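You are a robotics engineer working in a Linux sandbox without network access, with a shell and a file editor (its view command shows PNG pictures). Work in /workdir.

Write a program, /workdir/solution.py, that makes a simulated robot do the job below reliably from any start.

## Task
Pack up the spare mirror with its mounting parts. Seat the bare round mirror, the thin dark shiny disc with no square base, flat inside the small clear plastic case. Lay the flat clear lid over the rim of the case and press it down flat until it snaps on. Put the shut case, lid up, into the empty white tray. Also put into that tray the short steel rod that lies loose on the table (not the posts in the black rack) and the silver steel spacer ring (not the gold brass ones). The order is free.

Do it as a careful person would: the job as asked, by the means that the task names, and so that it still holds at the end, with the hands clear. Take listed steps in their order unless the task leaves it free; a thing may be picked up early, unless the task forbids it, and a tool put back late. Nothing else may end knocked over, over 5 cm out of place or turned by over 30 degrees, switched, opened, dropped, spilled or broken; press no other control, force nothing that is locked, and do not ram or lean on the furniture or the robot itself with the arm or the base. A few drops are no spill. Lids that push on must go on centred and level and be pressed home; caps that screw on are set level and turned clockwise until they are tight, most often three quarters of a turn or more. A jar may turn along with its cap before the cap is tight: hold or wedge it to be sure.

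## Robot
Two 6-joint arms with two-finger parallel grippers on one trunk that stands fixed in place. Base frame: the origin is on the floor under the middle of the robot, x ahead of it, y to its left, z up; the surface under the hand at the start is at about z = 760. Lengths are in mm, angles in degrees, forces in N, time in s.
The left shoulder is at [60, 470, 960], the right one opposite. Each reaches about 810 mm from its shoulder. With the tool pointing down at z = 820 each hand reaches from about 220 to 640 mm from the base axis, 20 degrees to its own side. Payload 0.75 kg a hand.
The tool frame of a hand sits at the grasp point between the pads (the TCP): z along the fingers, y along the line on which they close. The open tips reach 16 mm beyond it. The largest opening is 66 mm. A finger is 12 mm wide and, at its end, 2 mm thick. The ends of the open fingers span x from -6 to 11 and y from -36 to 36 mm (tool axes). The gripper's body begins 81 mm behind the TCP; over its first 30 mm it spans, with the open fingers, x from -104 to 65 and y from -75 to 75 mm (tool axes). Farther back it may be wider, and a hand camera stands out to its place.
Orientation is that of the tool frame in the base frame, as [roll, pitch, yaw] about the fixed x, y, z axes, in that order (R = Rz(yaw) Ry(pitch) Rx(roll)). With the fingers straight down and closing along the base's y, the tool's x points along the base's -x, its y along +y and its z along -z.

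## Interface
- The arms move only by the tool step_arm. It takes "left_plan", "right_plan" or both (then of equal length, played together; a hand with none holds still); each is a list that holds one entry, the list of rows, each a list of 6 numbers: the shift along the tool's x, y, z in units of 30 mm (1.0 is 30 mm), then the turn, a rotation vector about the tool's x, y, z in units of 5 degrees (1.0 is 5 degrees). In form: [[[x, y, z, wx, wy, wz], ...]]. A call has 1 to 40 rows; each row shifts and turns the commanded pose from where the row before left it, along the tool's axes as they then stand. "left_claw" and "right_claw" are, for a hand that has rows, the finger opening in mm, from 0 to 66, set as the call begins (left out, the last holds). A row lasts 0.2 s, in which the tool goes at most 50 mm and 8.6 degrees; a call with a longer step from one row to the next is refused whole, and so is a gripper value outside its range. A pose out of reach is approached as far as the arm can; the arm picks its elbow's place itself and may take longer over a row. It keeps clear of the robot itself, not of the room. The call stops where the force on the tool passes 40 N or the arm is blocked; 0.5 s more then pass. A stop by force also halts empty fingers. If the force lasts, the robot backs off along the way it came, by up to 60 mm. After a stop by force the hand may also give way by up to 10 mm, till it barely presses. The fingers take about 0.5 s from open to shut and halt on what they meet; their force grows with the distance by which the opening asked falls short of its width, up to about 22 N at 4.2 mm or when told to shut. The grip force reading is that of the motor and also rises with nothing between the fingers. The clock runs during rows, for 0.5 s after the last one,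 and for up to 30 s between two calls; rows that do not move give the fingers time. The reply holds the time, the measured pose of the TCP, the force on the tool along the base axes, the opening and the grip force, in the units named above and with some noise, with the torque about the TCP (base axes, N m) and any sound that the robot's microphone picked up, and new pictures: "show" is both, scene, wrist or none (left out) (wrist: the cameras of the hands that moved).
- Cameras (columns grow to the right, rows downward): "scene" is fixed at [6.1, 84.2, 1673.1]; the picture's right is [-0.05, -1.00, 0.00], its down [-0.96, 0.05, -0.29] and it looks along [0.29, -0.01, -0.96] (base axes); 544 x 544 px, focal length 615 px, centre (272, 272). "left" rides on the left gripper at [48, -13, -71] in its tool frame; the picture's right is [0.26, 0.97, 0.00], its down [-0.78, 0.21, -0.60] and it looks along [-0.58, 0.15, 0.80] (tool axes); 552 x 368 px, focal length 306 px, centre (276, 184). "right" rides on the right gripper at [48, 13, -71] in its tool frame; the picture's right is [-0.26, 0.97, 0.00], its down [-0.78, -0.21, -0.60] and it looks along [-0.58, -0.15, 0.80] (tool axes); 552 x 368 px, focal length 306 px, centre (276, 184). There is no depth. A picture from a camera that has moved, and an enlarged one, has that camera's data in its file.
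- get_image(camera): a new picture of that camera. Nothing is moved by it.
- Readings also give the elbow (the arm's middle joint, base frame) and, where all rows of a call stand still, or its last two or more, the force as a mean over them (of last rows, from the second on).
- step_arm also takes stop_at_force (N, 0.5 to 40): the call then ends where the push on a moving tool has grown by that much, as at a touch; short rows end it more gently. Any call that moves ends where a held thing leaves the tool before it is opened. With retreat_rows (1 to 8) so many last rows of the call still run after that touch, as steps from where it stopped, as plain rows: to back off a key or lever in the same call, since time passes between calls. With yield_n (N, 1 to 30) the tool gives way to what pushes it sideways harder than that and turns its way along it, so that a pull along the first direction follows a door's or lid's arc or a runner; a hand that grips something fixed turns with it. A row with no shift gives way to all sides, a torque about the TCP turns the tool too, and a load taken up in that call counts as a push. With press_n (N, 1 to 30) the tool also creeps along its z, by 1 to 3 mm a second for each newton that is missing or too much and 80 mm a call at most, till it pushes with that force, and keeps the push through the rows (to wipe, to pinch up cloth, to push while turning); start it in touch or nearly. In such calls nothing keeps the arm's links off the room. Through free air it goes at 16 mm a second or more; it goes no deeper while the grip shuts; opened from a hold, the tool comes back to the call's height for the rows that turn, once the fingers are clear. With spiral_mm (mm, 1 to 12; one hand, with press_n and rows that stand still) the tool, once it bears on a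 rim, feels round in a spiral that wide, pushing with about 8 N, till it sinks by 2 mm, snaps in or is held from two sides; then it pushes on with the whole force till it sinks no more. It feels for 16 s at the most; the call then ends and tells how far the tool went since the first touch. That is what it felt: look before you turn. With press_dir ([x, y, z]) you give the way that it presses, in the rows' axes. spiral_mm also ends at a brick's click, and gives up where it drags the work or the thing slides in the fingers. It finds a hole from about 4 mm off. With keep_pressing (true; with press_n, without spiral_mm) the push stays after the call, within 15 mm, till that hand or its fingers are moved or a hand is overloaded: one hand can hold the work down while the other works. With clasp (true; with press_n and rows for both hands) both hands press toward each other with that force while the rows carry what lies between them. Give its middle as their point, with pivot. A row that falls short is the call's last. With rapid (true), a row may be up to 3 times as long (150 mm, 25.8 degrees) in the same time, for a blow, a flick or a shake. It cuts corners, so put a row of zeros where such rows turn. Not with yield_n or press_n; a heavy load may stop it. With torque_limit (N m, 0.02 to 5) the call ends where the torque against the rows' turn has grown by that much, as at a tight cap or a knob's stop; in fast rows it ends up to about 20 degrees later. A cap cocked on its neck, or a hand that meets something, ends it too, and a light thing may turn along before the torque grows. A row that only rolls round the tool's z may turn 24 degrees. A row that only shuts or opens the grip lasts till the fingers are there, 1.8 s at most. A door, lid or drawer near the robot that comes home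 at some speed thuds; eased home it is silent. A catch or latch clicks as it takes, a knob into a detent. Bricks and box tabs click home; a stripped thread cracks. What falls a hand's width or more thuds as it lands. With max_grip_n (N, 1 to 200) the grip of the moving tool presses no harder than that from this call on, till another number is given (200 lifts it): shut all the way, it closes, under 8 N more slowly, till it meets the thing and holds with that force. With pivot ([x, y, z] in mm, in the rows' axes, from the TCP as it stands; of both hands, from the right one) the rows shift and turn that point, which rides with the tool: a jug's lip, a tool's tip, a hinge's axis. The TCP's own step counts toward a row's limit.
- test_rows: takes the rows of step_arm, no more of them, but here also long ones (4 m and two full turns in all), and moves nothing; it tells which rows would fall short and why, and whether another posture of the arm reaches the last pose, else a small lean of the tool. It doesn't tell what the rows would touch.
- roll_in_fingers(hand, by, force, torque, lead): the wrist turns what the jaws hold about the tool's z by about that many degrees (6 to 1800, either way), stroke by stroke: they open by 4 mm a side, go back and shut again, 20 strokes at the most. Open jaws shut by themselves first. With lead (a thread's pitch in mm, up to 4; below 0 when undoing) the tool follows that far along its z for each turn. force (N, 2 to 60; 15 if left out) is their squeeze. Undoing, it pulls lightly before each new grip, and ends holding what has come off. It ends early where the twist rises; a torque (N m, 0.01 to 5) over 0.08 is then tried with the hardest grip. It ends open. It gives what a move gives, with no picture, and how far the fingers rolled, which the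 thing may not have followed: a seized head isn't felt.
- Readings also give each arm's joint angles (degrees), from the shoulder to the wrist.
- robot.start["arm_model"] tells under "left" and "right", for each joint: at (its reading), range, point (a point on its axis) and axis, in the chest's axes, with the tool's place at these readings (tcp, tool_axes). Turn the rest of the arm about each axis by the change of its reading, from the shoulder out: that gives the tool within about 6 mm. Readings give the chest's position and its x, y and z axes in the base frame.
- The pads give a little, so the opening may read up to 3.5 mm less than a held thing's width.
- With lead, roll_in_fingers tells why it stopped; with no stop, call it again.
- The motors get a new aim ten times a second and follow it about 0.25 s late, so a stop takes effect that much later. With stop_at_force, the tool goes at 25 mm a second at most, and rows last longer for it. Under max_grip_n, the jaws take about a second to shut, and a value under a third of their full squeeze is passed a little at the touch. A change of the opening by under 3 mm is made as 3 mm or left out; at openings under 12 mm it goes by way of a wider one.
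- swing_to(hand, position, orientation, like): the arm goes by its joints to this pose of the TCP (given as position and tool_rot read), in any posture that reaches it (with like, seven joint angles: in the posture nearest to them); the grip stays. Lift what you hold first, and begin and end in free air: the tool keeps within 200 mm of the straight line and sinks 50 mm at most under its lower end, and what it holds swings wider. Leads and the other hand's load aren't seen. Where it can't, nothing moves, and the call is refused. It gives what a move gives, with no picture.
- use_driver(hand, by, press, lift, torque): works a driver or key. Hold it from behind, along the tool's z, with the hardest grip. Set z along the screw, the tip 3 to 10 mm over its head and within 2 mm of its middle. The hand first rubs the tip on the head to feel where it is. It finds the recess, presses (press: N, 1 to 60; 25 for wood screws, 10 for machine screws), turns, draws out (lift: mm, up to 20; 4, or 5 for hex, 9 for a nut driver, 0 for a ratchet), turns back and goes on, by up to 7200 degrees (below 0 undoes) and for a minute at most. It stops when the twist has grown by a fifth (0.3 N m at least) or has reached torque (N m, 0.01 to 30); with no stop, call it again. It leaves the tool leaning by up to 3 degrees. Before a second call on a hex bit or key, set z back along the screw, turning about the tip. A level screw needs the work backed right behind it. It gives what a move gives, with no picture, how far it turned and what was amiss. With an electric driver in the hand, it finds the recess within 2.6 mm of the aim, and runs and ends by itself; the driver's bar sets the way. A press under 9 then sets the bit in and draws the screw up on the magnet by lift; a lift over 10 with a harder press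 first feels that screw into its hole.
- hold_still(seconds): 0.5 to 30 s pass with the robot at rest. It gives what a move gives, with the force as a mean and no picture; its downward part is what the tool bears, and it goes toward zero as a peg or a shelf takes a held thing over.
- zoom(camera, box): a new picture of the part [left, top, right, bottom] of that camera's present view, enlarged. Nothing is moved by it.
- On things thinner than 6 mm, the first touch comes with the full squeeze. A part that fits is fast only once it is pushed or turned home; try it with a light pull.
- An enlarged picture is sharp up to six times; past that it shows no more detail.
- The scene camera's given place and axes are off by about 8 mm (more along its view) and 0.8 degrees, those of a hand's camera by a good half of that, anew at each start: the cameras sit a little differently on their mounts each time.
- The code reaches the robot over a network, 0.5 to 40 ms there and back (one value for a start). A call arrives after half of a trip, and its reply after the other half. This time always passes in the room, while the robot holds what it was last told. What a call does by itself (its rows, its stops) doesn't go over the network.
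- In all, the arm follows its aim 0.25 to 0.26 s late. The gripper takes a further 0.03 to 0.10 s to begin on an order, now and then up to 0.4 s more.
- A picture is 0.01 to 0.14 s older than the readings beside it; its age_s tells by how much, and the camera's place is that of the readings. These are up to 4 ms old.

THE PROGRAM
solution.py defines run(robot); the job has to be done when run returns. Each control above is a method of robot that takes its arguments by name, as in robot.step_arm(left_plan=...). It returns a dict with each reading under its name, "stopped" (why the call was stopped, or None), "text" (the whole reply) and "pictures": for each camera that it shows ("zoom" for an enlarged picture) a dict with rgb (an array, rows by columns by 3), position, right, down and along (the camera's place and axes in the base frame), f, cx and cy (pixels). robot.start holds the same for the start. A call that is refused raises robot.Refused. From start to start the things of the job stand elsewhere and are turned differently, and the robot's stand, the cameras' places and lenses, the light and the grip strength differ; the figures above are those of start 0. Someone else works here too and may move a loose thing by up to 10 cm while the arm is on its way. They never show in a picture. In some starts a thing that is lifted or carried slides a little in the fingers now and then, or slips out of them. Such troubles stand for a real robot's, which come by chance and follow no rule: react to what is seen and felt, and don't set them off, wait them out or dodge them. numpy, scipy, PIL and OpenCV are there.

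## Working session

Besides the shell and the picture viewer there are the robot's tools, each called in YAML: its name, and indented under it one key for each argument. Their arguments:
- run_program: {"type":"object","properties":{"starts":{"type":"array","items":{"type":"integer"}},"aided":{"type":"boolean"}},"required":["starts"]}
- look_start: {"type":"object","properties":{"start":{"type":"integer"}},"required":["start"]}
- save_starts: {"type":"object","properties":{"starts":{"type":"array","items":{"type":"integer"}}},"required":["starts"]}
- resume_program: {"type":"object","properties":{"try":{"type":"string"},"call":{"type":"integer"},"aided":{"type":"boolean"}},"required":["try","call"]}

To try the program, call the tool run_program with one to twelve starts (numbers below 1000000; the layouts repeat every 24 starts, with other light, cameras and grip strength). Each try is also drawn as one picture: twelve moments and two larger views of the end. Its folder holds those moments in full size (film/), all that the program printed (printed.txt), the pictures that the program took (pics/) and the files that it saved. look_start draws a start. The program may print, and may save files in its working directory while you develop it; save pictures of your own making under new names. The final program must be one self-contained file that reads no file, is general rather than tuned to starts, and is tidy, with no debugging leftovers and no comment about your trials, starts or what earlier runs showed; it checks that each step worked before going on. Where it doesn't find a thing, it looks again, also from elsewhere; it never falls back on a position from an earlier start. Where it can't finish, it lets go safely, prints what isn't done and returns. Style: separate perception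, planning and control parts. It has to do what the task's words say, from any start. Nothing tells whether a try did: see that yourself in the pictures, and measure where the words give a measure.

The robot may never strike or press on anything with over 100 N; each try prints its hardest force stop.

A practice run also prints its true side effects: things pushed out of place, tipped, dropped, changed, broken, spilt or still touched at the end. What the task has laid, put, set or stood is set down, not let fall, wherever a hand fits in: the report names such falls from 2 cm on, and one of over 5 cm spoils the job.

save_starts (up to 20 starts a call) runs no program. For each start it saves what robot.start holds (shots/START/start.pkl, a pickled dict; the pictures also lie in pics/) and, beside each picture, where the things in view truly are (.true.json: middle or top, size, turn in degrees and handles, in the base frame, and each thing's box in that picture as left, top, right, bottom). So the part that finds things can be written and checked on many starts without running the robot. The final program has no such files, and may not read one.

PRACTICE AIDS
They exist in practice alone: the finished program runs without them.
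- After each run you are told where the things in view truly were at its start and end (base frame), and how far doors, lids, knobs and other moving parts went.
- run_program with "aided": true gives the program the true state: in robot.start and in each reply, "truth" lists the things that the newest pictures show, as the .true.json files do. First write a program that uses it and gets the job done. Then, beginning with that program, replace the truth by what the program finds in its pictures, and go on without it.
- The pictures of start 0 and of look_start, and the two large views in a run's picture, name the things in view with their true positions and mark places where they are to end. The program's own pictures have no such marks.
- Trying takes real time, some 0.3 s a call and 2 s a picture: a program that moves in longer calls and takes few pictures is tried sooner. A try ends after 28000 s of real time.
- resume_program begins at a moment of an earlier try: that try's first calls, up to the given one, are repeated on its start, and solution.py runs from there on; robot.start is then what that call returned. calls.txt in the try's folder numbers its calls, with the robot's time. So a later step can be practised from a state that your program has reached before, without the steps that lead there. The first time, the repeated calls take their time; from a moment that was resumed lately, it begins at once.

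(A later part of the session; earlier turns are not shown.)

run_program:
  starts: [108,109,110,111,112,113,114,115,116,117,118,119]

```text
start 108: the program ran to its end; ended at 374 s after 232 calls; force stops 0; side effects: none; picture: runs/029_start108/film.png
truly, at the start (base frame, mm): round mirror middle [222.0, 127.0, 763.0], turned -2.0 degrees; edge case top [279.0, 22.0, 764.0], turned -173.0 degrees; clear optics case middle [279.0, 22.0, 771.0], turned -173.0 degrees; drying tray top [265.0, 345.0, 761.0], turned 5.0 degrees; steel post middle [414.0, 204.0, 766.0], turned 173.0 degrees; drying tray middle [265.0, 345.0, 769.0], turned 5.0 degrees; steel spacer middle [319.0, 120.0, 765.0], turned -164.0 degrees; optics case lid middle [350.0, -90.0, 763.0], turned -90.0 degrees; long optical post middle [510.0, 30.0, 803.0], turned -90.0 degrees; short optical post middle [510.0, -10.0, 791.0], turned -90.0 degrees; post rack middle [510.0, -30.0, 773.0], turned -90.0 degrees; lid middle [535.0, 435.0, 943.0], turned -90.0 degrees; thumbscrew middle [508.0, 137.0, 775.0], turned -90.0 degrees; thumbscrew middle [532.0, 114.0, 775.0], turned -90.0 degrees; screw tray middle [520.0, 150.0, 771.0], turned -90.0 degrees; thumbscrew middle [508.0, 183.0, 775.0], turned -90.0 degrees
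truly, at the end (base frame, mm): round mirror middle [286.0, 339.0, 771.0], turned -177.0 degrees; edge case top [285.0, 342.0, 768.0], turned 95.0 degrees; clear optics case middle [285.0, 342.0, 775.0], turned 95.0 degrees; drying tray top [265.0, 345.0, 761.0], turned 5.0 degrees; steel post middle [228.0, 360.0, 770.0], turned 95.0 degrees; drying tray middle [265.0, 345.0, 769.0], turned 5.0 degrees; steel spacer middle [224.0, 323.0, 769.0], turned -174.0 degrees; optics case lid middle [285.0, 342.0, 787.0], turned 95.0 degrees; deionised water bottle middle [535.0, 435.0, 854.0], turned -90.0 degrees; hex key middle [485.0, -490.0, 762.0], turned -90.0 degrees; waveplate lever middle [564.0, -379.0, 854.0], turned to -0.0 degrees (shut 0.0, open 46.0); cured mirror middle [483.0, -350.0, 768.0], turned -98.0 degrees; filter wheel middle [584.0, -568.0, 845.0], turned to 0.0 degrees (shut 0.0, open 270.0); beam shutter middle [560.0, -642.0, 865.0], slid to 0.0 (shut 0.0, open 25.0); lab beaker middle [535.0, 340.0, 807.0], turned -90.0 degrees; lid middle [520.0, 260.0, 810.0], turned -90.0 degrees
truly, parts that move: waveplate lever turns from 0 (shut) to 46 (open) degrees: -0 at the start, -0 to -0 on the way, -0 at the end; lower mirror knob turns from 0 (shut) to 120 (open) degrees: 0 at the start, 0 to 0 on the way, 0 at the end; upper mirror knob turns from 0 (shut) to 120 (open) degrees: 0 at the start, 0 to 0 on the way, 0 at the end; filter wheel turns from 0 (shut) to 270 (open) degrees: 0 at the start, 0 to 0 on the way, 0 at the end; beam shutter slides from 0 (shut) to 25 (open) mm: 0 at the start, 0 to 0 on the way, 0 at the end
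#103 the tray is not where it was
#232 the job is done
calls 232 pics 75 cpu 26

start 109: the program ran to its end; ended at 285 s after 174 calls; force stops 0; side effects: none; picture: runs/029_start109/film.png
truly, at the start (base frame, mm): round mirror middle [323.0, 98.0, 763.0], turned 17.0 degrees; edge case top [393.0, 24.0, 764.0], turned 106.0 degrees; clear optics case middle [393.0, 24.0, 771.0], turned 106.0 degrees; drying tray top [309.0, 324.0, 761.0], turned 70.0 degrees; steel post middle [369.0, 180.0, 766.0], turned -7.0 degrees; drying tray middle [309.0, 324.0, 769.0], turned 70.0 degrees; steel spacer middle [242.0, 137.0, 765.0], turned 173.0 degrees; lid middle [535.0, 435.0, 943.0], turned -90.0 degrees; optics case lid middle [350.0, -90.0, 763.0], turned -90.0 degrees; long optical post middle [510.0, 30.0, 803.0], turned -90.0 degrees; short optical post middle [510.0, -10.0, 791.0], turned -90.0 degrees; deionised water bottle middle [535.0, 435.0, 854.0], turned -90.0 degrees; post rack middle [510.0, -30.0, 773.0], turned -90.0 degrees; lower mirror knob middle [541.0, -158.0, 828.0], turned to 0.0 degrees (shut 0.0, open 120.0); thumbscrew middle [508.0, 137.0, 775.0], turned -90.0 degrees; lab beaker middle [535.0, 340.0, 807.0], turned -90.0 degrees
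truly, at the end (base frame, mm): round mirror middle [320.0, 351.0, 771.0], turned -92.0 degrees; edge case top [320.0, 349.0, 768.0], turned 161.0 degrees; clear optics case middle [320.0, 349.0, 775.0], turned 161.0 degrees; drying tray top [312.0, 322.0, 761.0], turned 71.0 degrees; steel post middle [324.0, 286.0, 770.0], turned -19.0 degrees; drying tray middle [312.0, 322.0, 769.0], turned 71.0 degrees; steel spacer middle [281.0, 291.0, 769.0], turned -147.0 degrees; lid middle [535.0, 435.0, 943.0], turned -90.0 degrees; optics case lid middle [320.0, 349.0, 787.0], turned 160.0 degrees; deionised water bottle middle [535.0, 435.0, 854.0], turned -90.0 degrees; hex key middle [485.0, -490.0, 762.0], turned -90.0 degrees; waveplate lever middle [564.0, -378.0, 854.0], turned to -0.0 degrees (shut 0.0, open 46.0); cured mirror middle [483.0, -350.0, 768.0], turned -98.0 degrees; filter wheel middle [584.0, -568.0, 845.0], turned to 0.0 degrees (shut 0.0, open 270.0); beam shutter middle [560.0, -642.0, 865.0], slid to 0.0 (shut 0.0, open 25.0); lab beaker middle [535.0, 340.0, 807.0], turned -90.0 degrees
truly, parts that move: lower mirror knob turns from 0 (shut) to 120 (open) degrees: 0 at the start, 0 to 0 on the way, 0 at the end; waveplate lever turns from 0 (shut) to 46 (open) degrees: -0 at the start, -0 to -0 on the way, -0 at the end; upper mirror knob turns from 0 (shut) to 120 (open) degrees: 0 at the start, 0 to 0 on the way, 0 at the end; filter wheel turns from 0 (shut) to 270 (open) degrees: 0 at the start, 0 to 0 on the way, 0 at the end; beam shutter slides from 0 (shut) to 25 (open) mm: 0 at the start, 0 to 0 on the way, 0 at the end
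#174 the job is done
calls 174 pics 52 cpu 17

start 110: the program ran to its end; ended at 326 s after 191 calls; force stops 0; side effects: none; picture: runs/029_start110/film.png
truly, at the start (base frame, mm): round mirror middle [242.0, -153.0, 763.0], turned -47.0 degrees; edge case top [246.0, -77.0, 764.0], turned 89.0 degrees; clear optics case middle [246.0, -77.0, 771.0], turned 89.0 degrees; drying tray top [312.0, 203.0, 761.0], turned 32.0 degrees; steel post middle [383.0, -31.0, 766.0], turned 138.0 degrees; drying tray middle [312.0, 203.0, 769.0], turned 32.0 degrees; steel spacer middle [311.0, 85.0, 765.0], turned 113.0 degrees; optics case lid middle [350.0, -140.0, 763.0], turned -90.0 degrees; lid middle [520.0, 210.0, 810.0], turned -90.0 degrees; upper mirror knob middle [517.0, -232.0, 862.0], turned to 0.0 degrees (shut 0.0, open 120.0); crystal jar middle [520.0, 210.0, 786.0], turned -90.0 degrees; thumbscrew middle [508.0, 133.0, 775.0], turned -90.0 degrees; thumbscrew middle [508.0, 87.0, 775.0], turned -90.0 degrees; lab beaker middle [535.0, 290.0, 807.0], turned -90.0 degrees; long optical post middle [510.0, -20.0, 803.0], turned -90.0 degrees; short optical post middle [510.0, -60.0, 791.0], turned -90.0 degrees
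truly, at the end (base frame, mm): round mirror middle [291.0, 185.0, 771.0], turned -14.0 degrees; edge case top [290.0, 185.0, 768.0], turned -58.0 degrees; clear optics case middle [290.0, 185.0, 775.0], turned -58.0 degrees; drying tray top [312.0, 203.0, 761.0], turned 33.0 degrees; steel post middle [327.0, 239.0, 770.0], turned 122.0 degrees; drying tray middle [312.0, 203.0, 769.0], turned 33.0 degrees; steel spacer middle [349.0, 205.0, 769.0], turned 116.0 degrees; waveplate lever middle [564.0, -428.0, 854.0], turned to -0.0 degrees (shut 0.0, open 46.0); deionised water bottle middle [535.0, 385.0, 854.0], turned -90.0 degrees; cured mirror middle [483.0, -400.0, 768.0], turned -98.0 degrees; hex key middle [485.0, -540.0, 762.0], turned -90.0 degrees; filter wheel middle [584.0, -618.0, 845.0], turned to 0.0 degrees (shut 0.0, open 270.0); lab beaker middle [535.0, 290.0, 807.0], turned -90.0 degrees; optics case lid middle [290.0, 185.0, 787.0], turned 123.0 degrees; lid middle [520.0, 210.0, 810.0], turned -90.0 degrees; crystal jar middle [520.0, 210.0, 786.0], turned -90.0 degrees
truly, parts that move: upper mirror knob turns from 0 (shut) to 120 (open) degrees: 0 at the start, 0 to 0 on the way, 0 at the end; lower mirror knob turns from 0 (shut) to 120 (open) degrees: 0 at the start, 0 to 0 on the way, 0 at the end; waveplate lever turns from 0 (shut) to 46 (open) degrees: -0 at the start, -0 to -0 on the way, -0 at the end; filter wheel turns from 0 (shut) to 270 (open) degrees: 0 at the start, 0 to 0 on the way, 0 at the end
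#191 the job is done
calls 191 pics 53 cpu 20

start 111: the program ran to its end; ended at 304 s after 185 calls; force stops 0; side effects: none; picture: runs/029_start111/film.png
truly, at the start (base frame, mm): round mirror middle [332.0, -69.0, 763.0], turned 45.0 degrees; edge case top [272.0, -145.0, 764.0], turned -58.0 degrees; clear optics case middle [272.0, -145.0, 771.0], turned -58.0 degrees; drying tray top [312.0, 228.0, 761.0], turned -120.0 degrees; steel post middle [442.0, 21.0, 766.0], turned -132.0 degrees; drying tray middle [312.0, 228.0, 769.0], turned -120.0 degrees; steel spacer middle [319.0, 11.0, 765.0], turned -80.0 degrees; optics case lid middle [350.0, -190.0, 763.0], turned -90.0 degrees; upper mirror knob middle [517.0, -282.0, 862.0], turned to 0.0 degrees (shut 0.0, open 120.0); long optical post middle [510.0, -70.0, 803.0], turned -90.0 degrees; short optical post middle [510.0, -110.0, 791.0], turned -90.0 degrees; lid middle [535.0, 335.0, 943.0], turned -90.0 degrees; lower mirror knob middle [541.0, -258.0, 828.0], turned to 0.0 degrees (shut 0.0, open 120.0); post rack middle [510.0, -130.0, 773.0], turned -90.0 degrees; lid middle [520.0, 160.0, 810.0], turned -90.0 degrees; crystal jar middle [520.0, 160.0, 786.0], turned -90.0 degrees
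truly, at the end (base frame, mm): round mirror middle [300.0, 204.0, 771.0], turned 106.0 degrees; edge case top [300.0, 202.0, 768.0], turned 151.0 degrees; clear optics case middle [300.0, 202.0, 775.0], turned 151.0 degrees; drying tray top [312.0, 228.0, 761.0], turned -120.0 degrees; steel post middle [350.0, 246.0, 770.0], turned -29.0 degrees; drying tray middle [312.0, 228.0, 769.0], turned -120.0 degrees; steel spacer middle [314.0, 264.0, 769.0], turned -80.0 degrees; waveplate lever middle [563.0, -479.0, 854.0], turned to -0.0 degrees (shut 0.0, open 46.0); cured mirror middle [483.0, -450.0, 768.0], turned -98.0 degrees; upper mirror knob middle [517.0, -282.0, 862.0], turned to 0.0 degrees (shut 0.0, open 120.0); deionised water bottle middle [535.0, 335.0, 854.0], turned -90.0 degrees; hex key middle [485.0, -590.0, 762.0], turned -90.0 degrees; optics case lid middle [300.0, 202.0, 787.0], turned -31.0 degrees; lower mirror knob middle [541.0, -258.0, 828.0], turned to 0.0 degrees (shut 0.0, open 120.0); filter wheel middle [584.0, -668.0, 845.0], turned to 0.0 degrees (shut 0.0, open 270.0); lab beaker middle [535.0, 240.0, 807.0], turned -90.0 degrees
truly, parts that move: upper mirror knob turns from 0 (shut) to 120 (open) degrees: 0 at the start, 0 to 0 on the way, 0 at the end; lower mirror knob turns from 0 (shut) to 120 (open) degrees: 0 at the start, 0 to 0 on the way, 0 at the end; waveplate lever turns from 0 (shut) to 46 (open) degrees: -0 at the start, -0 to -0 on the way, -0 at the end; filter wheel turns from 0 (shut) to 270 (open) degrees: 0 at the start, 0 to 0 on the way, 0 at the end
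#17 the case is not where it was
#185 the job is done
calls 185 pics 59 cpu 22

start 112: the program ran to its end; ended at 282 s after 172 calls; force stops 0; side effects: none; picture: runs/029_start112/film.png
truly, at the start (base frame, mm): round mirror middle [284.0, -119.0, 763.0], turned -135.0 degrees; edge case top [385.0, 4.0, 764.0], turned -28.0 degrees; clear optics case middle [385.0, 4.0, 771.0], turned -28.0 degrees; drying tray top [346.0, 167.0, 761.0], turned -7.0 degrees; steel post middle [304.0, 48.0, 766.0], turned 167.0 degrees; drying tray middle [346.0, 167.0, 769.0], turned -7.0 degrees; steel spacer middle [225.0, 179.0, 765.0], turned 40.0 degrees; lid middle [535.0, 385.0, 943.0], turned -90.0 degrees; deionised water bottle middle [535.0, 385.0, 854.0], turned -90.0 degrees; lid middle [520.0, 210.0, 810.0], turned -90.0 degrees; lab beaker middle [535.0, 290.0, 807.0], turned -90.0 degrees; crystal jar middle [520.0, 210.0, 786.0], turned -90.0 degrees; optics case lid middle [350.0, -140.0, 763.0], turned -90.0 degrees; thumbscrew middle [508.0, 133.0, 775.0], turned -90.0 degrees; acrylic cleaner dish middle [621.0, 263.0, 772.0], turned -90.0 degrees; thumbscrew middle [532.0, 110.0, 775.0], turned -90.0 degrees
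truly, at the end (base frame, mm): round mirror middle [376.0, 168.0, 771.0], turned 37.0 degrees; edge case top [374.0, 167.0, 768.0], turned 83.0 degrees; clear optics case middle [374.0, 167.0, 775.0], turned 83.0 degrees; drying tray top [346.0, 167.0, 761.0], turned -7.0 degrees; steel post middle [313.0, 153.0, 770.0], turned 83.0 degrees; drying tray middle [346.0, 167.0, 769.0], turned -7.0 degrees; steel spacer middle [325.0, 187.0, 769.0], turned 34.0 degrees; waveplate lever middle [564.0, -429.0, 854.0], turned to -0.0 degrees (shut 0.0, open 46.0); cured mirror middle [483.0, -400.0, 768.0], turned -98.0 degrees; hex key middle [485.0, -540.0, 762.0], turned -90.0 degrees; upper mirror knob middle [517.0, -232.0, 862.0], turned to 0.0 degrees (shut 0.0, open 120.0); filter wheel middle [584.0, -618.0, 845.0], turned to 0.0 degrees (shut 0.0, open 270.0); lab beaker middle [535.0, 290.0, 807.0], turned -90.0 degrees; lower mirror knob middle [541.0, -208.0, 828.0], turned to 0.0 degrees (shut 0.0, open 120.0); lid middle [520.0, 210.0, 810.0], turned -90.0 degrees; optics case lid middle [374.0, 167.0, 787.0], turned -97.0 degrees
truly, parts that move: upper mirror knob turns from 0 (shut) to 120 (open) degrees: 0 at the start, 0 to 0 on the way, 0 at the end; lower mirror knob turns from 0 (shut) to 120 (open) degrees: 0 at the start, 0 to 0 on the way, 0 at the end; filter wheel turns from 0 (shut) to 270 (open) degrees: 0 at the start, 0 to 0 on the way, 0 at the end; waveplate lever turns from 0 (shut) to 46 (open) degrees: -0 at the start, -0 to -0 on the way, -0 at the end
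#172 the job is done
calls 172 pics 51 cpu 17

start 113: the program ran to its end; ended at 274 s after 174 calls; force stops 0; side effects: none; picture: runs/029_start113/film.png
truly, at the start (base frame, mm): round mirror middle [285.0, 18.0, 763.0], turned -115.0 degrees; edge case top [350.0, 88.0, 764.0], turned -6.0 degrees; clear optics case middle [350.0, 88.0, 771.0], turned -6.0 degrees; drying tray top [295.0, 279.0, 761.0], turned 166.0 degrees; steel post middle [431.0, 67.0, 766.0], turned 119.0 degrees; drying tray middle [295.0, 279.0, 769.0], turned 166.0 degrees; steel spacer middle [227.0, 65.0, 765.0], turned -92.0 degrees; lid middle [535.0, 435.0, 943.0], turned -90.0 degrees; optics case lid middle [350.0, -90.0, 763.0], turned -90.0 degrees; long optical post middle [510.0, 30.0, 803.0], turned -90.0 degrees; short optical post middle [510.0, -10.0, 791.0], turned -90.0 degrees; upper mirror knob middle [517.0, -182.0, 862.0], turned to 0.0 degrees (shut 0.0, open 120.0); post rack middle [510.0, -30.0, 773.0], turned -90.0 degrees; lower mirror knob middle [541.0, -158.0, 828.0], turned to 0.0 degrees (shut 0.0, open 120.0); deionised water bottle middle [535.0, 435.0, 854.0], turned -90.0 degrees; lid middle [520.0, 260.0, 810.0], turned -90.0 degrees
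truly, at the end (base frame, mm): round mirror middle [320.0, 272.0, 771.0], turned -25.0 degrees; edge case top [319.0, 272.0, 768.0], turned 76.0 degrees; clear optics case middle [319.0, 272.0, 775.0], turned 76.0 degrees; drying tray top [295.0, 279.0, 761.0], turned 166.0 degrees; steel post middle [268.0, 315.0, 770.0], turned 76.0 degrees; drying tray middle [295.0, 279.0, 769.0], turned 166.0 degrees; steel spacer middle [260.0, 270.0, 769.0], turned -106.0 degrees; deionised water bottle middle [535.0, 435.0, 854.0], turned -90.0 degrees; hex key middle [485.0, -490.0, 762.0], turned -90.0 degrees; optics case lid middle [319.0, 272.0, 787.0], turned -104.0 degrees; waveplate lever middle [564.0, -378.0, 854.0], turned to -0.0 degrees (shut 0.0, open 46.0); cured mirror middle [483.0, -350.0, 768.0], turned -98.0 degrees; filter wheel middle [584.0, -568.0, 845.0], turned to 0.0 degrees (shut 0.0, open 270.0); lab beaker middle [535.0, 340.0, 807.0], turned -90.0 degrees; beam shutter middle [560.0, -642.0, 865.0], slid to 0.0 (shut 0.0, open 25.0); lid middle [520.0, 260.0, 810.0], turned -90.0 degrees
truly, parts that move: upper mirror knob turns from 0 (shut) to 120 (open) degrees: 0 at the start, 0 to 0 on the way, 0 at the end; lower mirror knob turns from 0 (shut) to 120 (open) degrees: 0 at the start, 0 to 0 on the way, 0 at the end; waveplate lever turns from 0 (shut) to 46 (open) degrees: -0 at the start, -0 to -0 on the way, -0 at the end; filter wheel turns from 0 (shut) to 270 (open) degrees: 0 at the start, 0 to 0 on the way, 0 at the end; beam shutter slides from 0 (shut) to 25 (open) mm: 0 at the start, 0 to 0 on the way, 0 at the end
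#174 the job is done
calls 174 pics 53 cpu 17

start 114: the program ran to its end; ended at 280 s after 175 calls; force stops 0; side effects: none; picture: runs/029_start114/film.png
truly, at the start (base frame, mm): round mirror middle [242.0, 12.0, 763.0], turned 46.0 degrees; edge case top [363.0, 0.0, 764.0], turned -19.0 degrees; clear optics case middle [363.0, 0.0, 771.0], turned -19.0 degrees; drying tray top [365.0, 279.0, 761.0], turned 98.0 degrees; steel post middle [448.0, 123.0, 766.0], turned -152.0 degrees; drying tray middle [365.0, 279.0, 769.0], turned 98.0 degrees; steel spacer middle [368.0, 169.0, 765.0], turned 86.0 degrees; lid middle [535.0, 385.0, 943.0], turned -90.0 degrees; deionised water bottle middle [535.0, 385.0, 854.0], turned -90.0 degrees; lab beaker middle [535.0, 290.0, 807.0], turned -90.0 degrees; lid middle [520.0, 210.0, 810.0], turned -90.0 degrees; crystal jar middle [520.0, 210.0, 786.0], turned -90.0 degrees; optics case lid middle [350.0, -140.0, 763.0], turned -90.0 degrees; thumbscrew middle [508.0, 133.0, 775.0], turned -90.0 degrees; long optical post middle [510.0, -20.0, 803.0], turned -90.0 degrees; short optical post middle [510.0, -60.0, 791.0], turned -90.0 degrees
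truly, at the end (base frame, mm): round mirror middle [372.0, 253.0, 771.0], turned 144.0 degrees; edge case top [370.0, 250.0, 768.0], turned 7.0 degrees; clear optics case middle [370.0, 250.0, 775.0], turned 7.0 degrees; drying tray top [365.0, 279.0, 761.0], turned 98.0 degrees; steel post middle [386.0, 315.0, 770.0], turned -172.0 degrees; drying tray middle [365.0, 279.0, 769.0], turned 98.0 degrees; steel spacer middle [343.0, 316.0, 769.0], turned 109.0 degrees; waveplate lever middle [564.0, -428.0, 854.0], turned to -0.0 degrees (shut 0.0, open 46.0); cured mirror middle [483.0, -400.0, 768.0], turned -98.0 degrees; hex key middle [485.0, -540.0, 762.0], turned -90.0 degrees; optics case lid middle [370.0, 250.0, 787.0], turned -172.0 degrees; filter wheel middle [584.0, -618.0, 845.0], turned to 0.0 degrees (shut 0.0, open 270.0); lab beaker middle [535.0, 290.0, 807.0], turned -90.0 degrees; lid middle [520.0, 210.0, 810.0], turned -90.0 degrees; crystal jar middle [520.0, 210.0, 786.0], turned -90.0 degrees
truly, parts that move: upper mirror knob turns from 0 (shut) to 120 (open) degrees: 0 at the start, 0 to 0 on the way, 0 at the end; waveplate lever turns from 0 (shut) to 46 (open) degrees: -0 at the start, -0 to -0 on the way, -0 at the end; lower mirror knob turns from 0 (shut) to 120 (open) degrees: 0 at the start, 0 to 0 on the way, 0 at the end; filter wheel turns from 0 (shut) to 270 (open) degrees: 0 at the start, 0 to 0 on the way, 0 at the end
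#133 the rod is not where it was
#175 the job is done
calls 175 pics 59 cpu 18

start 115: the program ran to its end; ended at 310 s after 192 calls; force stops 0; side effects: none; picture: runs/029_start115/film.png
truly, at the start (base frame, mm): round mirror middle [245.0, -4.0, 763.0], turned 109.0 degrees; edge case top [425.0, -8.0, 764.0], turned 178.0 degrees; clear optics case middle [425.0, -8.0, 771.0], turned 178.0 degrees; drying tray top [368.0, 225.0, 761.0], turned 175.0 degrees; steel post middle [411.0, 60.0, 766.0], turned 108.0 degrees; drying tray middle [368.0, 225.0, 769.0], turned 175.0 degrees; steel spacer middle [314.0, 10.0, 765.0], turned 46.0 degrees; lid middle [535.0, 385.0, 943.0], turned -90.0 degrees; deionised water bottle middle [535.0, 385.0, 854.0], turned -90.0 degrees; lab beaker middle [535.0, 290.0, 807.0], turned -90.0 degrees; lid middle [520.0, 210.0, 810.0], turned -90.0 degrees; optics case lid middle [350.0, -140.0, 763.0], turned -90.0 degrees; crystal jar middle [520.0, 210.0, 786.0], turned -90.0 degrees; upper mirror knob middle [517.0, -232.0, 862.0], turned to 0.0 degrees (shut 0.0, open 120.0); long optical post middle [510.0, -20.0, 803.0], turned -90.0 degrees; short optical post middle [510.0, -60.0, 791.0], turned -90.0 degrees
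truly, at the end (base frame, mm): round mirror middle [401.0, 226.0, 771.0], turned 101.0 degrees; edge case top [402.0, 226.0, 768.0], turned 84.0 degrees; clear optics case middle [402.0, 226.0, 775.0], turned 84.0 degrees; drying tray top [368.0, 225.0, 761.0], turned 175.0 degrees; steel post middle [340.0, 255.0, 770.0], turned 85.0 degrees; drying tray middle [368.0, 225.0, 769.0], turned 175.0 degrees; steel spacer middle [342.0, 211.0, 769.0], turned 40.0 degrees; waveplate lever middle [564.0, -429.0, 854.0], turned to -0.0 degrees (shut 0.0, open 46.0); cured mirror middle [483.0, -400.0, 768.0], turned -98.0 degrees; hex key middle [485.0, -540.0, 762.0], turned -90.0 degrees; upper mirror knob middle [517.0, -232.0, 862.0], turned to 0.0 degrees (shut 0.0, open 120.0); filter wheel middle [584.0, -618.0, 845.0], turned to 0.0 degrees (shut 0.0, open 270.0); optics case lid middle [402.0, 226.0, 787.0], turned 83.0 degrees; lab beaker middle [535.0, 290.0, 807.0], turned -90.0 degrees; lid middle [520.0, 210.0, 810.0], turned -90.0 degrees; crystal jar middle [520.0, 210.0, 786.0], turned -90.0 degrees
truly, parts that move: upper mirror knob turns from 0 (shut) to 120 (open) degrees: 0 at the start, 0 to 0 on the way, 0 at the end; lower mirror knob turns from 0 (shut) to 120 (open) degrees: 0 at the start, 0 to 0 on the way, 0 at the end; filter wheel turns from 0 (shut) to 270 (open) degrees: 0 at the start, 0 to 0 on the way, 0 at the end; waveplate lever turns from 0 (shut) to 46 (open) degrees: -0 at the start, -0 to -0 on the way, -0 at the end
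#192 the job is done
calls 192 pics 55 cpu 21

start 116: the program ran to its end; ended at 263 s after 167 calls; force stops 0; side effects: none; picture: runs/029_start116/film.png
truly, at the start (base frame, mm): round mirror middle [256.0, -92.0, 763.0], turned -144.0 degrees; edge case top [372.0, -35.0, 764.0], turned -17.0 degrees; clear optics case middle [372.0, -35.0, 771.0], turned -17.0 degrees; drying tray top [386.0, 259.0, 761.0], turned 55.0 degrees; steel post middle [309.0, 100.0, 766.0], turned 58.0 degrees; drying tray middle [386.0, 259.0, 769.0], turned 55.0 degrees; steel spacer middle [287.0, 7.0, 765.0], turned -7.0 degrees; lid middle [535.0, 335.0, 943.0], turned -90.0 degrees; deionised water bottle middle [535.0, 335.0, 854.0], turned -90.0 degrees; lid middle [520.0, 160.0, 810.0], turned -90.0 degrees; lab beaker middle [535.0, 240.0, 807.0], turned -90.0 degrees; crystal jar middle [520.0, 160.0, 786.0], turned -90.0 degrees; optics case lid middle [350.0, -190.0, 763.0], turned -90.0 degrees; thumbscrew middle [508.0, 83.0, 775.0], turned -90.0 degrees; long optical post middle [510.0, -70.0, 803.0], turned -90.0 degrees; short optical post middle [510.0, -110.0, 791.0], turned -90.0 degrees
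truly, at the end (base frame, mm): round mirror middle [371.0, 239.0, 771.0], turned -179.0 degrees; edge case top [370.0, 237.0, 768.0], turned -35.0 degrees; clear optics case middle [370.0, 237.0, 775.0], turned -35.0 degrees; drying tray top [386.0, 259.0, 761.0], turned 55.0 degrees; steel post middle [420.0, 276.0, 770.0], turned 145.0 degrees; drying tray middle [386.0, 259.0, 769.0], turned 55.0 degrees; steel spacer middle [395.0, 300.0, 769.0], turned -87.0 degrees; cured mirror middle [483.0, -450.0, 768.0], turned -98.0 degrees; waveplate lever middle [564.0, -478.0, 854.0], turned to -0.0 degrees (shut 0.0, open 46.0); upper mirror knob middle [517.0, -282.0, 862.0], turned to 0.0 degrees (shut 0.0, open 120.0); hex key middle [485.0, -590.0, 762.0], turned -90.0 degrees; deionised water bottle middle [537.0, 335.0, 854.0], turned -90.0 degrees; optics case lid middle [370.0, 237.0, 787.0], turned 145.0 degrees; lower mirror knob middle [541.0, -258.0, 828.0], turned to 0.0 degrees (shut 0.0, open 120.0); filter wheel middle [584.0, -668.0, 845.0], turned to 0.0 degrees (shut 0.0, open 270.0); lab beaker middle [535.0, 240.0, 807.0], turned -90.0 degrees
truly, parts that move: upper mirror knob turns from 0 (shut) to 120 (open) degrees: 0 at the start, 0 to 0 on the way, 0 at the end; lower mirror knob turns from 0 (shut) to 120 (open) degrees: 0 at the start, 0 to 0 on the way, 0 at the end; waveplate lever turns from 0 (shut) to 46 (open) degrees: -0 at the start, -0 to -0 on the way, -0 at the end; filter wheel turns from 0 (shut) to 270 (open) degrees: 0 at the start, 0 to 0 on the way, 0 at the end
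#167 the job is done
calls 167 pics 49 cpu 18

start 117: the program ran to its end; ended at 438 s after 246 calls; force stops 0; side effects: none; picture: runs/029_start117/film.png
truly, at the start (base frame, mm): round mirror middle [246.0, 40.0, 763.0], turned 171.0 degrees; edge case top [336.0, -38.0, 764.0], turned 79.0 degrees; clear optics case middle [336.0, -38.0, 771.0], turned 79.0 degrees; drying tray top [360.0, 115.0, 761.0], turned 176.0 degrees; steel post middle [447.0, -51.0, 766.0], turned 103.0 degrees; drying tray middle [360.0, 115.0, 769.0], turned 176.0 degrees; steel spacer middle [223.0, -118.0, 765.0], turned -166.0 degrees; lid middle [535.0, 335.0, 943.0], turned -90.0 degrees; lid middle [520.0, 160.0, 810.0], turned -90.0 degrees; optics case lid middle [350.0, -190.0, 763.0], turned -90.0 degrees; upper mirror knob middle [517.0, -282.0, 862.0], turned to 0.0 degrees (shut 0.0, open 120.0); crystal jar middle [520.0, 160.0, 786.0], turned -90.0 degrees; lab beaker middle [535.0, 240.0, 807.0], turned -90.0 degrees; thumbscrew middle [508.0, 83.0, 775.0], turned -90.0 degrees; lower mirror knob middle [541.0, -258.0, 828.0], turned to 0.0 degrees (shut 0.0, open 120.0); long optical post middle [510.0, -70.0, 803.0], turned -90.0 degrees
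truly, at the end (base frame, mm): round mirror middle [333.0, 114.0, 771.0], turned 107.0 degrees; edge case top [334.0, 122.0, 768.0], turned -4.0 degrees; clear optics case middle [334.0, 122.0, 775.0], turned -4.0 degrees; drying tray top [360.0, 115.0, 761.0], turned 176.0 degrees; steel post middle [400.0, 91.0, 770.0], turned 86.0 degrees; drying tray middle [360.0, 115.0, 769.0], turned 176.0 degrees; steel spacer middle [401.0, 129.0, 769.0], turned -169.0 degrees; cured mirror middle [483.0, -450.0, 768.0], turned -98.0 degrees; waveplate lever middle [563.0, -479.0, 854.0], turned to -0.0 degrees (shut 0.0, open 46.0); hex key middle [485.0, -590.0, 762.0], turned -90.0 degrees; deionised water bottle middle [535.0, 335.0, 854.0], turned -90.0 degrees; filter wheel middle [584.0, -668.0, 845.0], turned to 0.0 degrees (shut 0.0, open 270.0); lab beaker middle [535.0, 240.0, 807.0], turned -90.0 degrees; optics case lid middle [334.0, 122.0, 787.0], turned 175.0 degrees
truly, parts that move: upper mirror knob turns from 0 (shut) to 120 (open) degrees: 0 at the start, 0 to 0 on the way, 0 at the end; lower mirror knob turns from 0 (shut) to 120 (open) degrees: 0 at the start, 0 to 0 on the way, 0 at the end; waveplate lever turns from 0 (shut) to 46 (open) degrees: -0 at the start, -0 to -0 on the way, -0 at the end; filter wheel turns from 0 (shut) to 270 (open) degrees: 0 at the start, 0 to 0 on the way, 0 at the end
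#246 the job is done
calls 246 pics 67 cpu 26

start 118: the program ran to its end; ended at 514 s after 321 calls; force stops 0; side effects: none; picture: runs/029_start118/film.png
truly, at the start (base frame, mm): round mirror middle [247.0, -49.0, 763.0], turned 132.0 degrees; edge case top [434.0, 21.0, 764.0], turned 50.0 degrees; clear optics case middle [434.0, 21.0, 771.0], turned 50.0 degrees; drying tray top [383.0, 333.0, 761.0], turned -178.0 degrees; steel post middle [314.0, 66.0, 766.0], turned 41.0 degrees; drying tray middle [383.0, 333.0, 769.0], turned -178.0 degrees; steel spacer middle [335.0, 211.0, 765.0], turned -97.0 degrees; optics case lid middle [350.0, -90.0, 763.0], turned -90.0 degrees; long optical post middle [510.0, 30.0, 803.0], turned -90.0 degrees; short optical post middle [510.0, -10.0, 791.0], turned -90.0 degrees; lid middle [535.0, 435.0, 943.0], turned -90.0 degrees; post rack middle [510.0, -30.0, 773.0], turned -90.0 degrees; lower mirror knob middle [541.0, -158.0, 828.0], turned to 0.0 degrees (shut 0.0, open 120.0); thumbscrew middle [508.0, 137.0, 775.0], turned -90.0 degrees; thumbscrew middle [532.0, 114.0, 775.0], turned -90.0 degrees; lid middle [520.0, 260.0, 810.0], turned -90.0 degrees
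truly, at the end (base frame, mm): round mirror middle [419.0, 331.0, 771.0], turned -14.0 degrees; edge case top [416.0, 330.0, 768.0], turned -88.0 degrees; clear optics case middle [416.0, 330.0, 775.0], turned -88.0 degrees; drying tray top [383.0, 333.0, 761.0], turned -178.0 degrees; steel post middle [358.0, 360.0, 770.0], turned 92.0 degrees; drying tray middle [383.0, 333.0, 769.0], turned -178.0 degrees; steel spacer middle [352.0, 315.0, 769.0], turned -140.0 degrees; deionised water bottle middle [535.0, 435.0, 854.0], turned -90.0 degrees; optics case lid middle [416.0, 330.0, 787.0], turned 92.0 degrees; hex key middle [485.0, -490.0, 762.0], turned -90.0 degrees; waveplate lever middle [564.0, -379.0, 854.0], turned to -0.0 degrees (shut 0.0, open 46.0); cured mirror middle [483.0, -350.0, 768.0], turned -98.0 degrees; filter wheel middle [584.0, -568.0, 845.0], turned to 0.0 degrees (shut 0.0, open 270.0); beam shutter middle [560.0, -642.0, 865.0], slid to 0.0 (shut 0.0, open 25.0); lab beaker middle [535.0, 340.0, 807.0], turned -90.0 degrees; lid middle [520.0, 260.0, 810.0], turned -90.0 degrees
truly, parts that move: lower mirror knob turns from 0 (shut) to 120 (open) degrees: 0 at the start, 0 to 0 on the way, 0 at the end; upper mirror knob turns from 0 (shut) to 120 (open) degrees: 0 at the start, 0 to 0 on the way, 0 at the end; waveplate lever turns from 0 (shut) to 46 (open) degrees: -0 at the start, -0 to -0 on the way, -0 at the end; filter wheel turns from 0 (shut) to 270 (open) degrees: 0 at the start, 0 to 0 on the way, 0 at the end; beam shutter slides from 0 (shut) to 25 (open) mm: 0 at the start, 0 to 0 on the way, 0 at the end
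#129 the right arm cannot reach [432.  15. 798.]
#143 the left arm cannot reach [432.  15. 768.]
#197 the right arm cannot reach [434.  15. 798.]
#224 the lid has to be looked for anew
#321 the job is done
calls 321 pics 106 cpu 38

start 119: the program ran to its end; ended at 299 s after 192 calls; force stops 0; side effects: none; picture: runs/029_start119/film.png
truly, at the start (base frame, mm): round mirror middle [294.0, -57.0, 763.0], turned 159.0 degrees; edge case top [350.0, -20.0, 764.0], turned -90.0 degrees; clear optics case middle [350.0, -20.0, 771.0], turned -90.0 degrees; drying tray top [307.0, 190.0, 761.0], turned -152.0 degrees; steel post middle [433.0, 30.0, 766.0], turned 23.0 degrees; drying tray middle [307.0, 190.0, 769.0], turned -152.0 degrees; steel spacer middle [285.0, 58.0, 765.0], turned -179.0 degrees; optics case lid middle [350.0, -140.0, 763.0], turned -90.0 degrees; upper mirror knob middle [517.0, -232.0, 862.0], turned to 0.0 degrees (shut 0.0, open 120.0); long optical post middle [510.0, -20.0, 803.0], turned -90.0 degrees; short optical post middle [510.0, -60.0, 791.0], turned -90.0 degrees; post rack middle [510.0, -80.0, 773.0], turned -90.0 degrees; lower mirror knob middle [541.0, -208.0, 828.0], turned to 0.0 degrees (shut 0.0, open 120.0); lid middle [520.0, 210.0, 810.0], turned -90.0 degrees; thumbscrew middle [508.0, 133.0, 775.0], turned -90.0 degrees; crystal jar middle [520.0, 210.0, 786.0], turned -90.0 degrees
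truly, at the end (base frame, mm): round mirror middle [330.0, 203.0, 771.0], turned 108.0 degrees; edge case top [333.0, 204.0, 768.0], turned 119.0 degrees; clear optics case middle [333.0, 204.0, 775.0], turned 119.0 degrees; drying tray top [307.0, 190.0, 761.0], turned -152.0 degrees; steel post middle [269.0, 193.0, 770.0], turned 119.0 degrees; drying tray middle [307.0, 190.0, 769.0], turned -152.0 degrees; steel spacer middle [293.0, 165.0, 769.0], turned -145.0 degrees; deionised water bottle middle [535.0, 385.0, 854.0], turned -90.0 degrees; waveplate lever middle [564.0, -428.0, 854.0], turned to -0.0 degrees (shut 0.0, open 46.0); cured mirror middle [483.0, -400.0, 768.0], turned -98.0 degrees; hex key middle [485.0, -540.0, 762.0], turned -90.0 degrees; optics case lid middle [333.0, 204.0, 787.0], turned 119.0 degrees; filter wheel middle [584.0, -618.0, 845.0], turned to 0.0 degrees (shut 0.0, open 270.0); lab beaker middle [535.0, 290.0, 807.0], turned -90.0 degrees; lid middle [520.0, 210.0, 810.0], turned -90.0 degrees; crystal jar middle [520.0, 210.0, 786.0], turned -90.0 degrees
truly, parts that move: upper mirror knob turns from 0 (shut) to 120 (open) degrees: 0 at the start, 0 to 0 on the way, 0 at the end; lower mirror knob turns from 0 (shut) to 120 (open) degrees: 0 at the start, 0 to 0 on the way, 0 at the end; waveplate lever turns from 0 (shut) to 46 (open) degrees: -0 at the start, -0 to -0 on the way, -0 at the end; filter wheel turns from 0 (shut) to 270 (open) degrees: 0 at the start, 0 to 0 on the way, 0 at the end
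#37 the mirror is not where it was
#192 the job is done
calls 192 pics 64 cpu 20
```

```bash
cd /workdir; for s in 118 117; do echo == $s; grep -E "PLAN|!!|lowered|grip|through|lifts|snap|spot (lid|case)" runs/029_start$s/trace.txt | cut -c1-170; done
```

```text
== 118
#9   spot case: (432.0,14.0,760.0 y50.9 t0.0) s1.00
#9   spot lid: (348.5,-97.4,760.0 y90.3 t0.0) s1.00
#9 PLAN spacer ring -> tray left cost 0.0
#19   lowered 4>4.9/6N 2>2.2/5N 0>0.9/5N 0>-0.6/5N off [ 0.2 -0.  -0.6 -0.2 -0.  -0.2]
#20   grip w23.8
#31   lowered 4>4.2/6N 2>2.0/5N 0>-0.1/3N off [ 1.6 -0.5 -0.1 -0.1 -0.5 -0.2]
#34 PLAN rod -> tray left cost 0.0
#42   lowered 4>2.8/3N 3>4.4/-7N 2>0.7/5N 0>0.3/4N off [-0.2 -0.6  0.3 -0.1  0.  -0.3]
#43   grip w11.5
#55   lowered 4>4.9/4N 2>1.7/4N 2>1.7/4N 0>0.1/5N off [-0.1 -0.2  0.1 -0.1 -0.1  0.1]
#58 PLAN mirror -> case left cost 16.4
#66   lowered 4>5.2/-6N 4>5.1/-6N 2>4.7/4N 2>-1.1/3N off [-0.7  0.7 -1.1  0.5  0.  -0.3]
#67   grip w23.8
#77   lowered 4>3.4/2N 2>0.3/5N off [-0.9  0.8  0.3  0.2  0.4  0.2]
#80 PLAN lid -> None right cost 1.0
#93   lowered 4>3.8/4N 4>3.9/2N 2>1.8/5N 0>0.8/3N 0>0.1/5N off [ 0.1  0.4  0.1 -0.2 -0.2  0.1]
#94   grip w51.4
#101   lowered 4>3.7/5N 2>2.0/4N 0>-0.2/5N off [ 1.1  0.1 -0.2  0.1 -0.1 -0. ]
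#104 PLAN lid -> case right cost 18.3
#111   lowered 4>3.3/5N 2>2.1/5N 0>-1.8/5N off [-1.  -1.2 -1.8 -0.4  0.3  0.1]
#112   grip w51.4
#119   through lid True (432.3,14.5,760.1 y50.8 t0.0) moved 0.4 s1.00
#126   lowered 4>3.2/3N 2>1.9/2N 2>0.9/-5N 0>1.1/1N 0>-0.0/-6N 0>1.6/4N 0>0.1/-6N off [-0.5  0.9  0.1  0.   0.1  0.1]
#129 !! the right arm cannot reach [432.  15. 798.]
#138   spot case: (432.0,15.4,760.1 y51.3 t0.0) s1.00
#138   spot lid: (431.5,16.3,780.4 y51.5 t0.0) s1.00
#138 PLAN case -> None left cost 21.3
#143 !! the left arm cannot reach [432.  15. 768.]
#153   spot case: (432.0,15.4,760.0 y51.3 t0.0) s0.99
#153   spot lid: (431.5,16.3,780.3 y51.5 t0.0) s1.00
#153 PLAN lid -> None right cost 21.4
#160   lowered 4>6.4/-3N 4>5.4/-3N 2>-0.6/5N off [ 0.4  0.  -0.6 -0.1 -0.2 -0.1]
#161   grip w51.4
#163   lifts_case False
#173   lowered 4>4.7/5N 4>2.3/3N 2>1.3/5N 0>1.0/7N 0>0.9/8N 0>0.9/4N 0>1.0/7N off [ 1.1  0.2  1.   0.1 -0.2  0.2]
#176 PLAN lid -> case right cost 18.8
#182   lowered 4>4.3/6N 2>-0.0/4N off [-0.5 -1.2 -0.  -0.3  0.3  0. ]
#183   grip w51.4
#190   through lid True (431.5,14.9,760.0 y51.3 t0.0) moved 0.3 s0.99
#194   lowered 2>0.4/-5N 0>1.5/-4N 0>3.5/0N 0>0.0/8N off [ 1.9 -0.2  0.   0.  -0.3  0. ]
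#197 !! the right arm cannot reach [434.  15. 798.]
#206   spot case: (431.3,14.3,760.0 y51.5 t0.0) s0.99
#206   spot lid: (433.3,14.1,780.3 y51.5 t0.0) s1.00
#206 PLAN case -> None right cost 30.4
#213   lowered 4>0.0/5N 0>-0.2/-6N 0>0.1/-7N off [ 1.   0.6  0.1  0.4  0.  -0.2]
#214   grip w49.3
#222   lowered 4>4.1/4N 2>3.0/6N 2>2.7/3N 0>-0.8/4N off [-0.5 -1.2 -0.8 -0.3  0.3  0.4]
#224 !! the lid has to be looked for anew
#233   spot case: (315.1,-121.4,760.0 y17.7 t0.0) s1.00
#233   spot lid: (316.6,-122.7,780.3 y17.7 t0.0) s1.00
#233 PLAN case -> None right cost 0.1
#240   lowered 4>3.3/5N 2>3.4/-6N 2>0.2/2N off [ 1.  -1.7  0.2 -0.5  0.1  0. ]
#241   grip w49.3
#250   lowered 4>5.0/5N 4>4.5/-5N 2>2.1/3N 2>1.2/3N 0>-0.2/5N off [-1.  -0.2 -0.2 -0.1  0.2 -0.1]
#253 PLAN lid -> case left cost 0.0
#261   lowered 4>4.3/3N 2>0.5/4N off [-0.3  0.4  0.5 -0.  -0.2 -0.3]
#262   grip w51.4
#264   lifts_case False
#270   through lid True (275.5,1.5,760.0 y-0.4 t0.0) moved 0.6 s0.99
#273   lowered 4>4.3/3N 2>1.7/5N 0>-0.1/5N off [-0.4  0.  -0.1  0.1 -0.   0.3]
#281   lowered 4>3.0/3N 3>3.6/4N 2>2.0/4N 0>-0.8/8N off [ 0.7  1.1 -0.8 -0.2 -0.2 -0. ]
#285    {'heard': 'snap'}  F [-2.2, 3.4, 15.4] p [286.5, 17.4, 799.6]
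#289 PLAN case -> tray left cost 7.0
#296   lowered 4>5.3/5N 4>3.9/2N 2>0.4/4N off [-0.   1.2  0.4 -0.  -0.1  0.1]
#297   grip w49.3
#309   lowered 4>4.4/6N 4>4.0/1N 2>2.3/4N 0>-0.5/5N off [-0.8 -0.5 -0.5 -0.   0.4  0. ]
#321   spot case: (411.5,323.5,764.0 y-87.7 t0.0) s0.99
#321   spot lid: (411.6,323.9,784.3 y-87.5 t0.0) s1.00
#321 !! the job is done
== 117
#11   spot case: (330.7,-38.5,760.0 y79.2 t0.0) s1.00
#11   spot lid: (344.4,-190.5,760.0 y90.0 t0.0) s1.00
#11 PLAN case -> None right cost 1.2
#22   lowered 4>6.5/4N 4>2.9/3N 2>2.5/4N 0>0.8/4N 0>-0.8/4N off [ 0.3 -0.9 -0.8 -0.4  0.   0.1]
#23   grip w49.6
#30   lowered 4>3.3/5N 3>4.6/4N 2>0.4/3N off [-1.   0.2  0.4  0.1  0.1  0.3]
#33 PLAN mirror -> case left cost 2.5
#44   lowered 4>4.1/6N 2>1.1/6N 0>-0.4/3N off [ 0.5  1.1 -0.4  0.  -0.3  0. ]
#45   grip w24.0
#56   lowered 4>4.8/5N 2>1.4/5N 0>-0.7/7N off [ 1.5  0.9 -0.7  0.4 -0.2 -0. ]
#59 PLAN lid -> case right cost 0.9
#71   lowered 4>4.0/6N 2>0.7/5N 0>0.9/5N 0>-1.9/4N 0>3.5/-8N 0>-1.7/4N off [-1.2 -0.6 -1.7 -0.1  0.1  0. ]
#72   grip w51.5
#79   through lid True (274.0,-14.9,760.1 y29.6 t0.0) moved 0.7 s1.00
#84   lowered 4>4.6/6N 4>4.4/1N 2>2.3/5N 2>1.4/2N 0>-0.6/6N off [ 0.9 -1.1 -0.6 -0.3  0.1 -0.6]
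#92   lowered 4>2.4/3N 2>3.7/3N 2>2.4/5N 0>0.2/6N off [-0.5 -0.7  0.2 -0.1 -0.1  0.1]
#97    {'heard': 'snap'}  F [-4.5, -9.5, 17.9] p [284.4, -21.2, 802.2]
#101 PLAN case -> tray left cost 1.4
#111   lowered 4>4.2/5N 4>2.5/2N 0>1.7/-5N 0>-2.9/-6N off [-1.1  0.8 -2.9  0.1 -0.1  0.1]
#112   grip w49.3
#124   lowered 4>5.2/5N 4>3.9/6N 2>1.4/5N 0>-0.1/8N off [ 0.5  0.  -0.1 -0.  -0.1 -0.1]
#127 PLAN spacer ring -> None right cost 0.0
#141   lowered 4>4.2/6N 4>6.1/-6N 2>1.1/2N 1>3.0/-8N 0>-3.1/8N 0>1.7/-9N 0>-3.1/7N 0>2.4/-9N off [ 0.9  3.5  2.4  0.6 -0.1  0.3]
#142   grip w23.4
#149   lowered 4>4.0/5N 2>2.1/3N 0>-0.2/5N off [ 0.1 -0.2 -0.2  0.2  0.1 -0.1]
#152 PLAN spacer ring -> tray left cost 1.7
#162   lowered 4>2.6/5N 2>1.1/-6N 0>0.4/4N 0>0.1/3N off [-0.6 -0.4  0.1 -0.1  0.1 -0.5]
#163   grip w23.4
#173   lowered 4>4.4/5N 2>0.6/2N off [-0.8 -0.2  0.6  0.3  0.2 -0.1]
#176 PLAN rod -> None right cost 10.9
#187   lowered 4>3.8/5N 2>1.0/5N 0>-0.4/2N off [ 1.1  1.1 -0.4  0.4 -0.3  0.3]
#188   grip w11.2
#195   lowered 4>3.5/5N 2>1.7/5N 0>0.2/4N off [ 0.5 -1.   0.2 -0.   0.2 -0.1]
#198 PLAN rod -> tray left cost 5.9
#208   lowered 4>1.2/5N 1>-0.6/-7N 0>1.0/2N 1>0.0/-7N off [-1.5  1.   0.   0.1  0.2  0.1]
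#209   grip w11.2
#220   lowered 4>4.5/5N 2>1.9/4N 0>-0.3/5N off [ 0.6  0.6 -0.3 -0.  -0.4 -0.1]
#232   spot case: (328.9,121.8,763.8 y-3.6 t0.0) s0.99
#232   spot lid: (329.1,120.4,784.1 y-4.2 t0.0) s1.00
#246 !! the job is done
```

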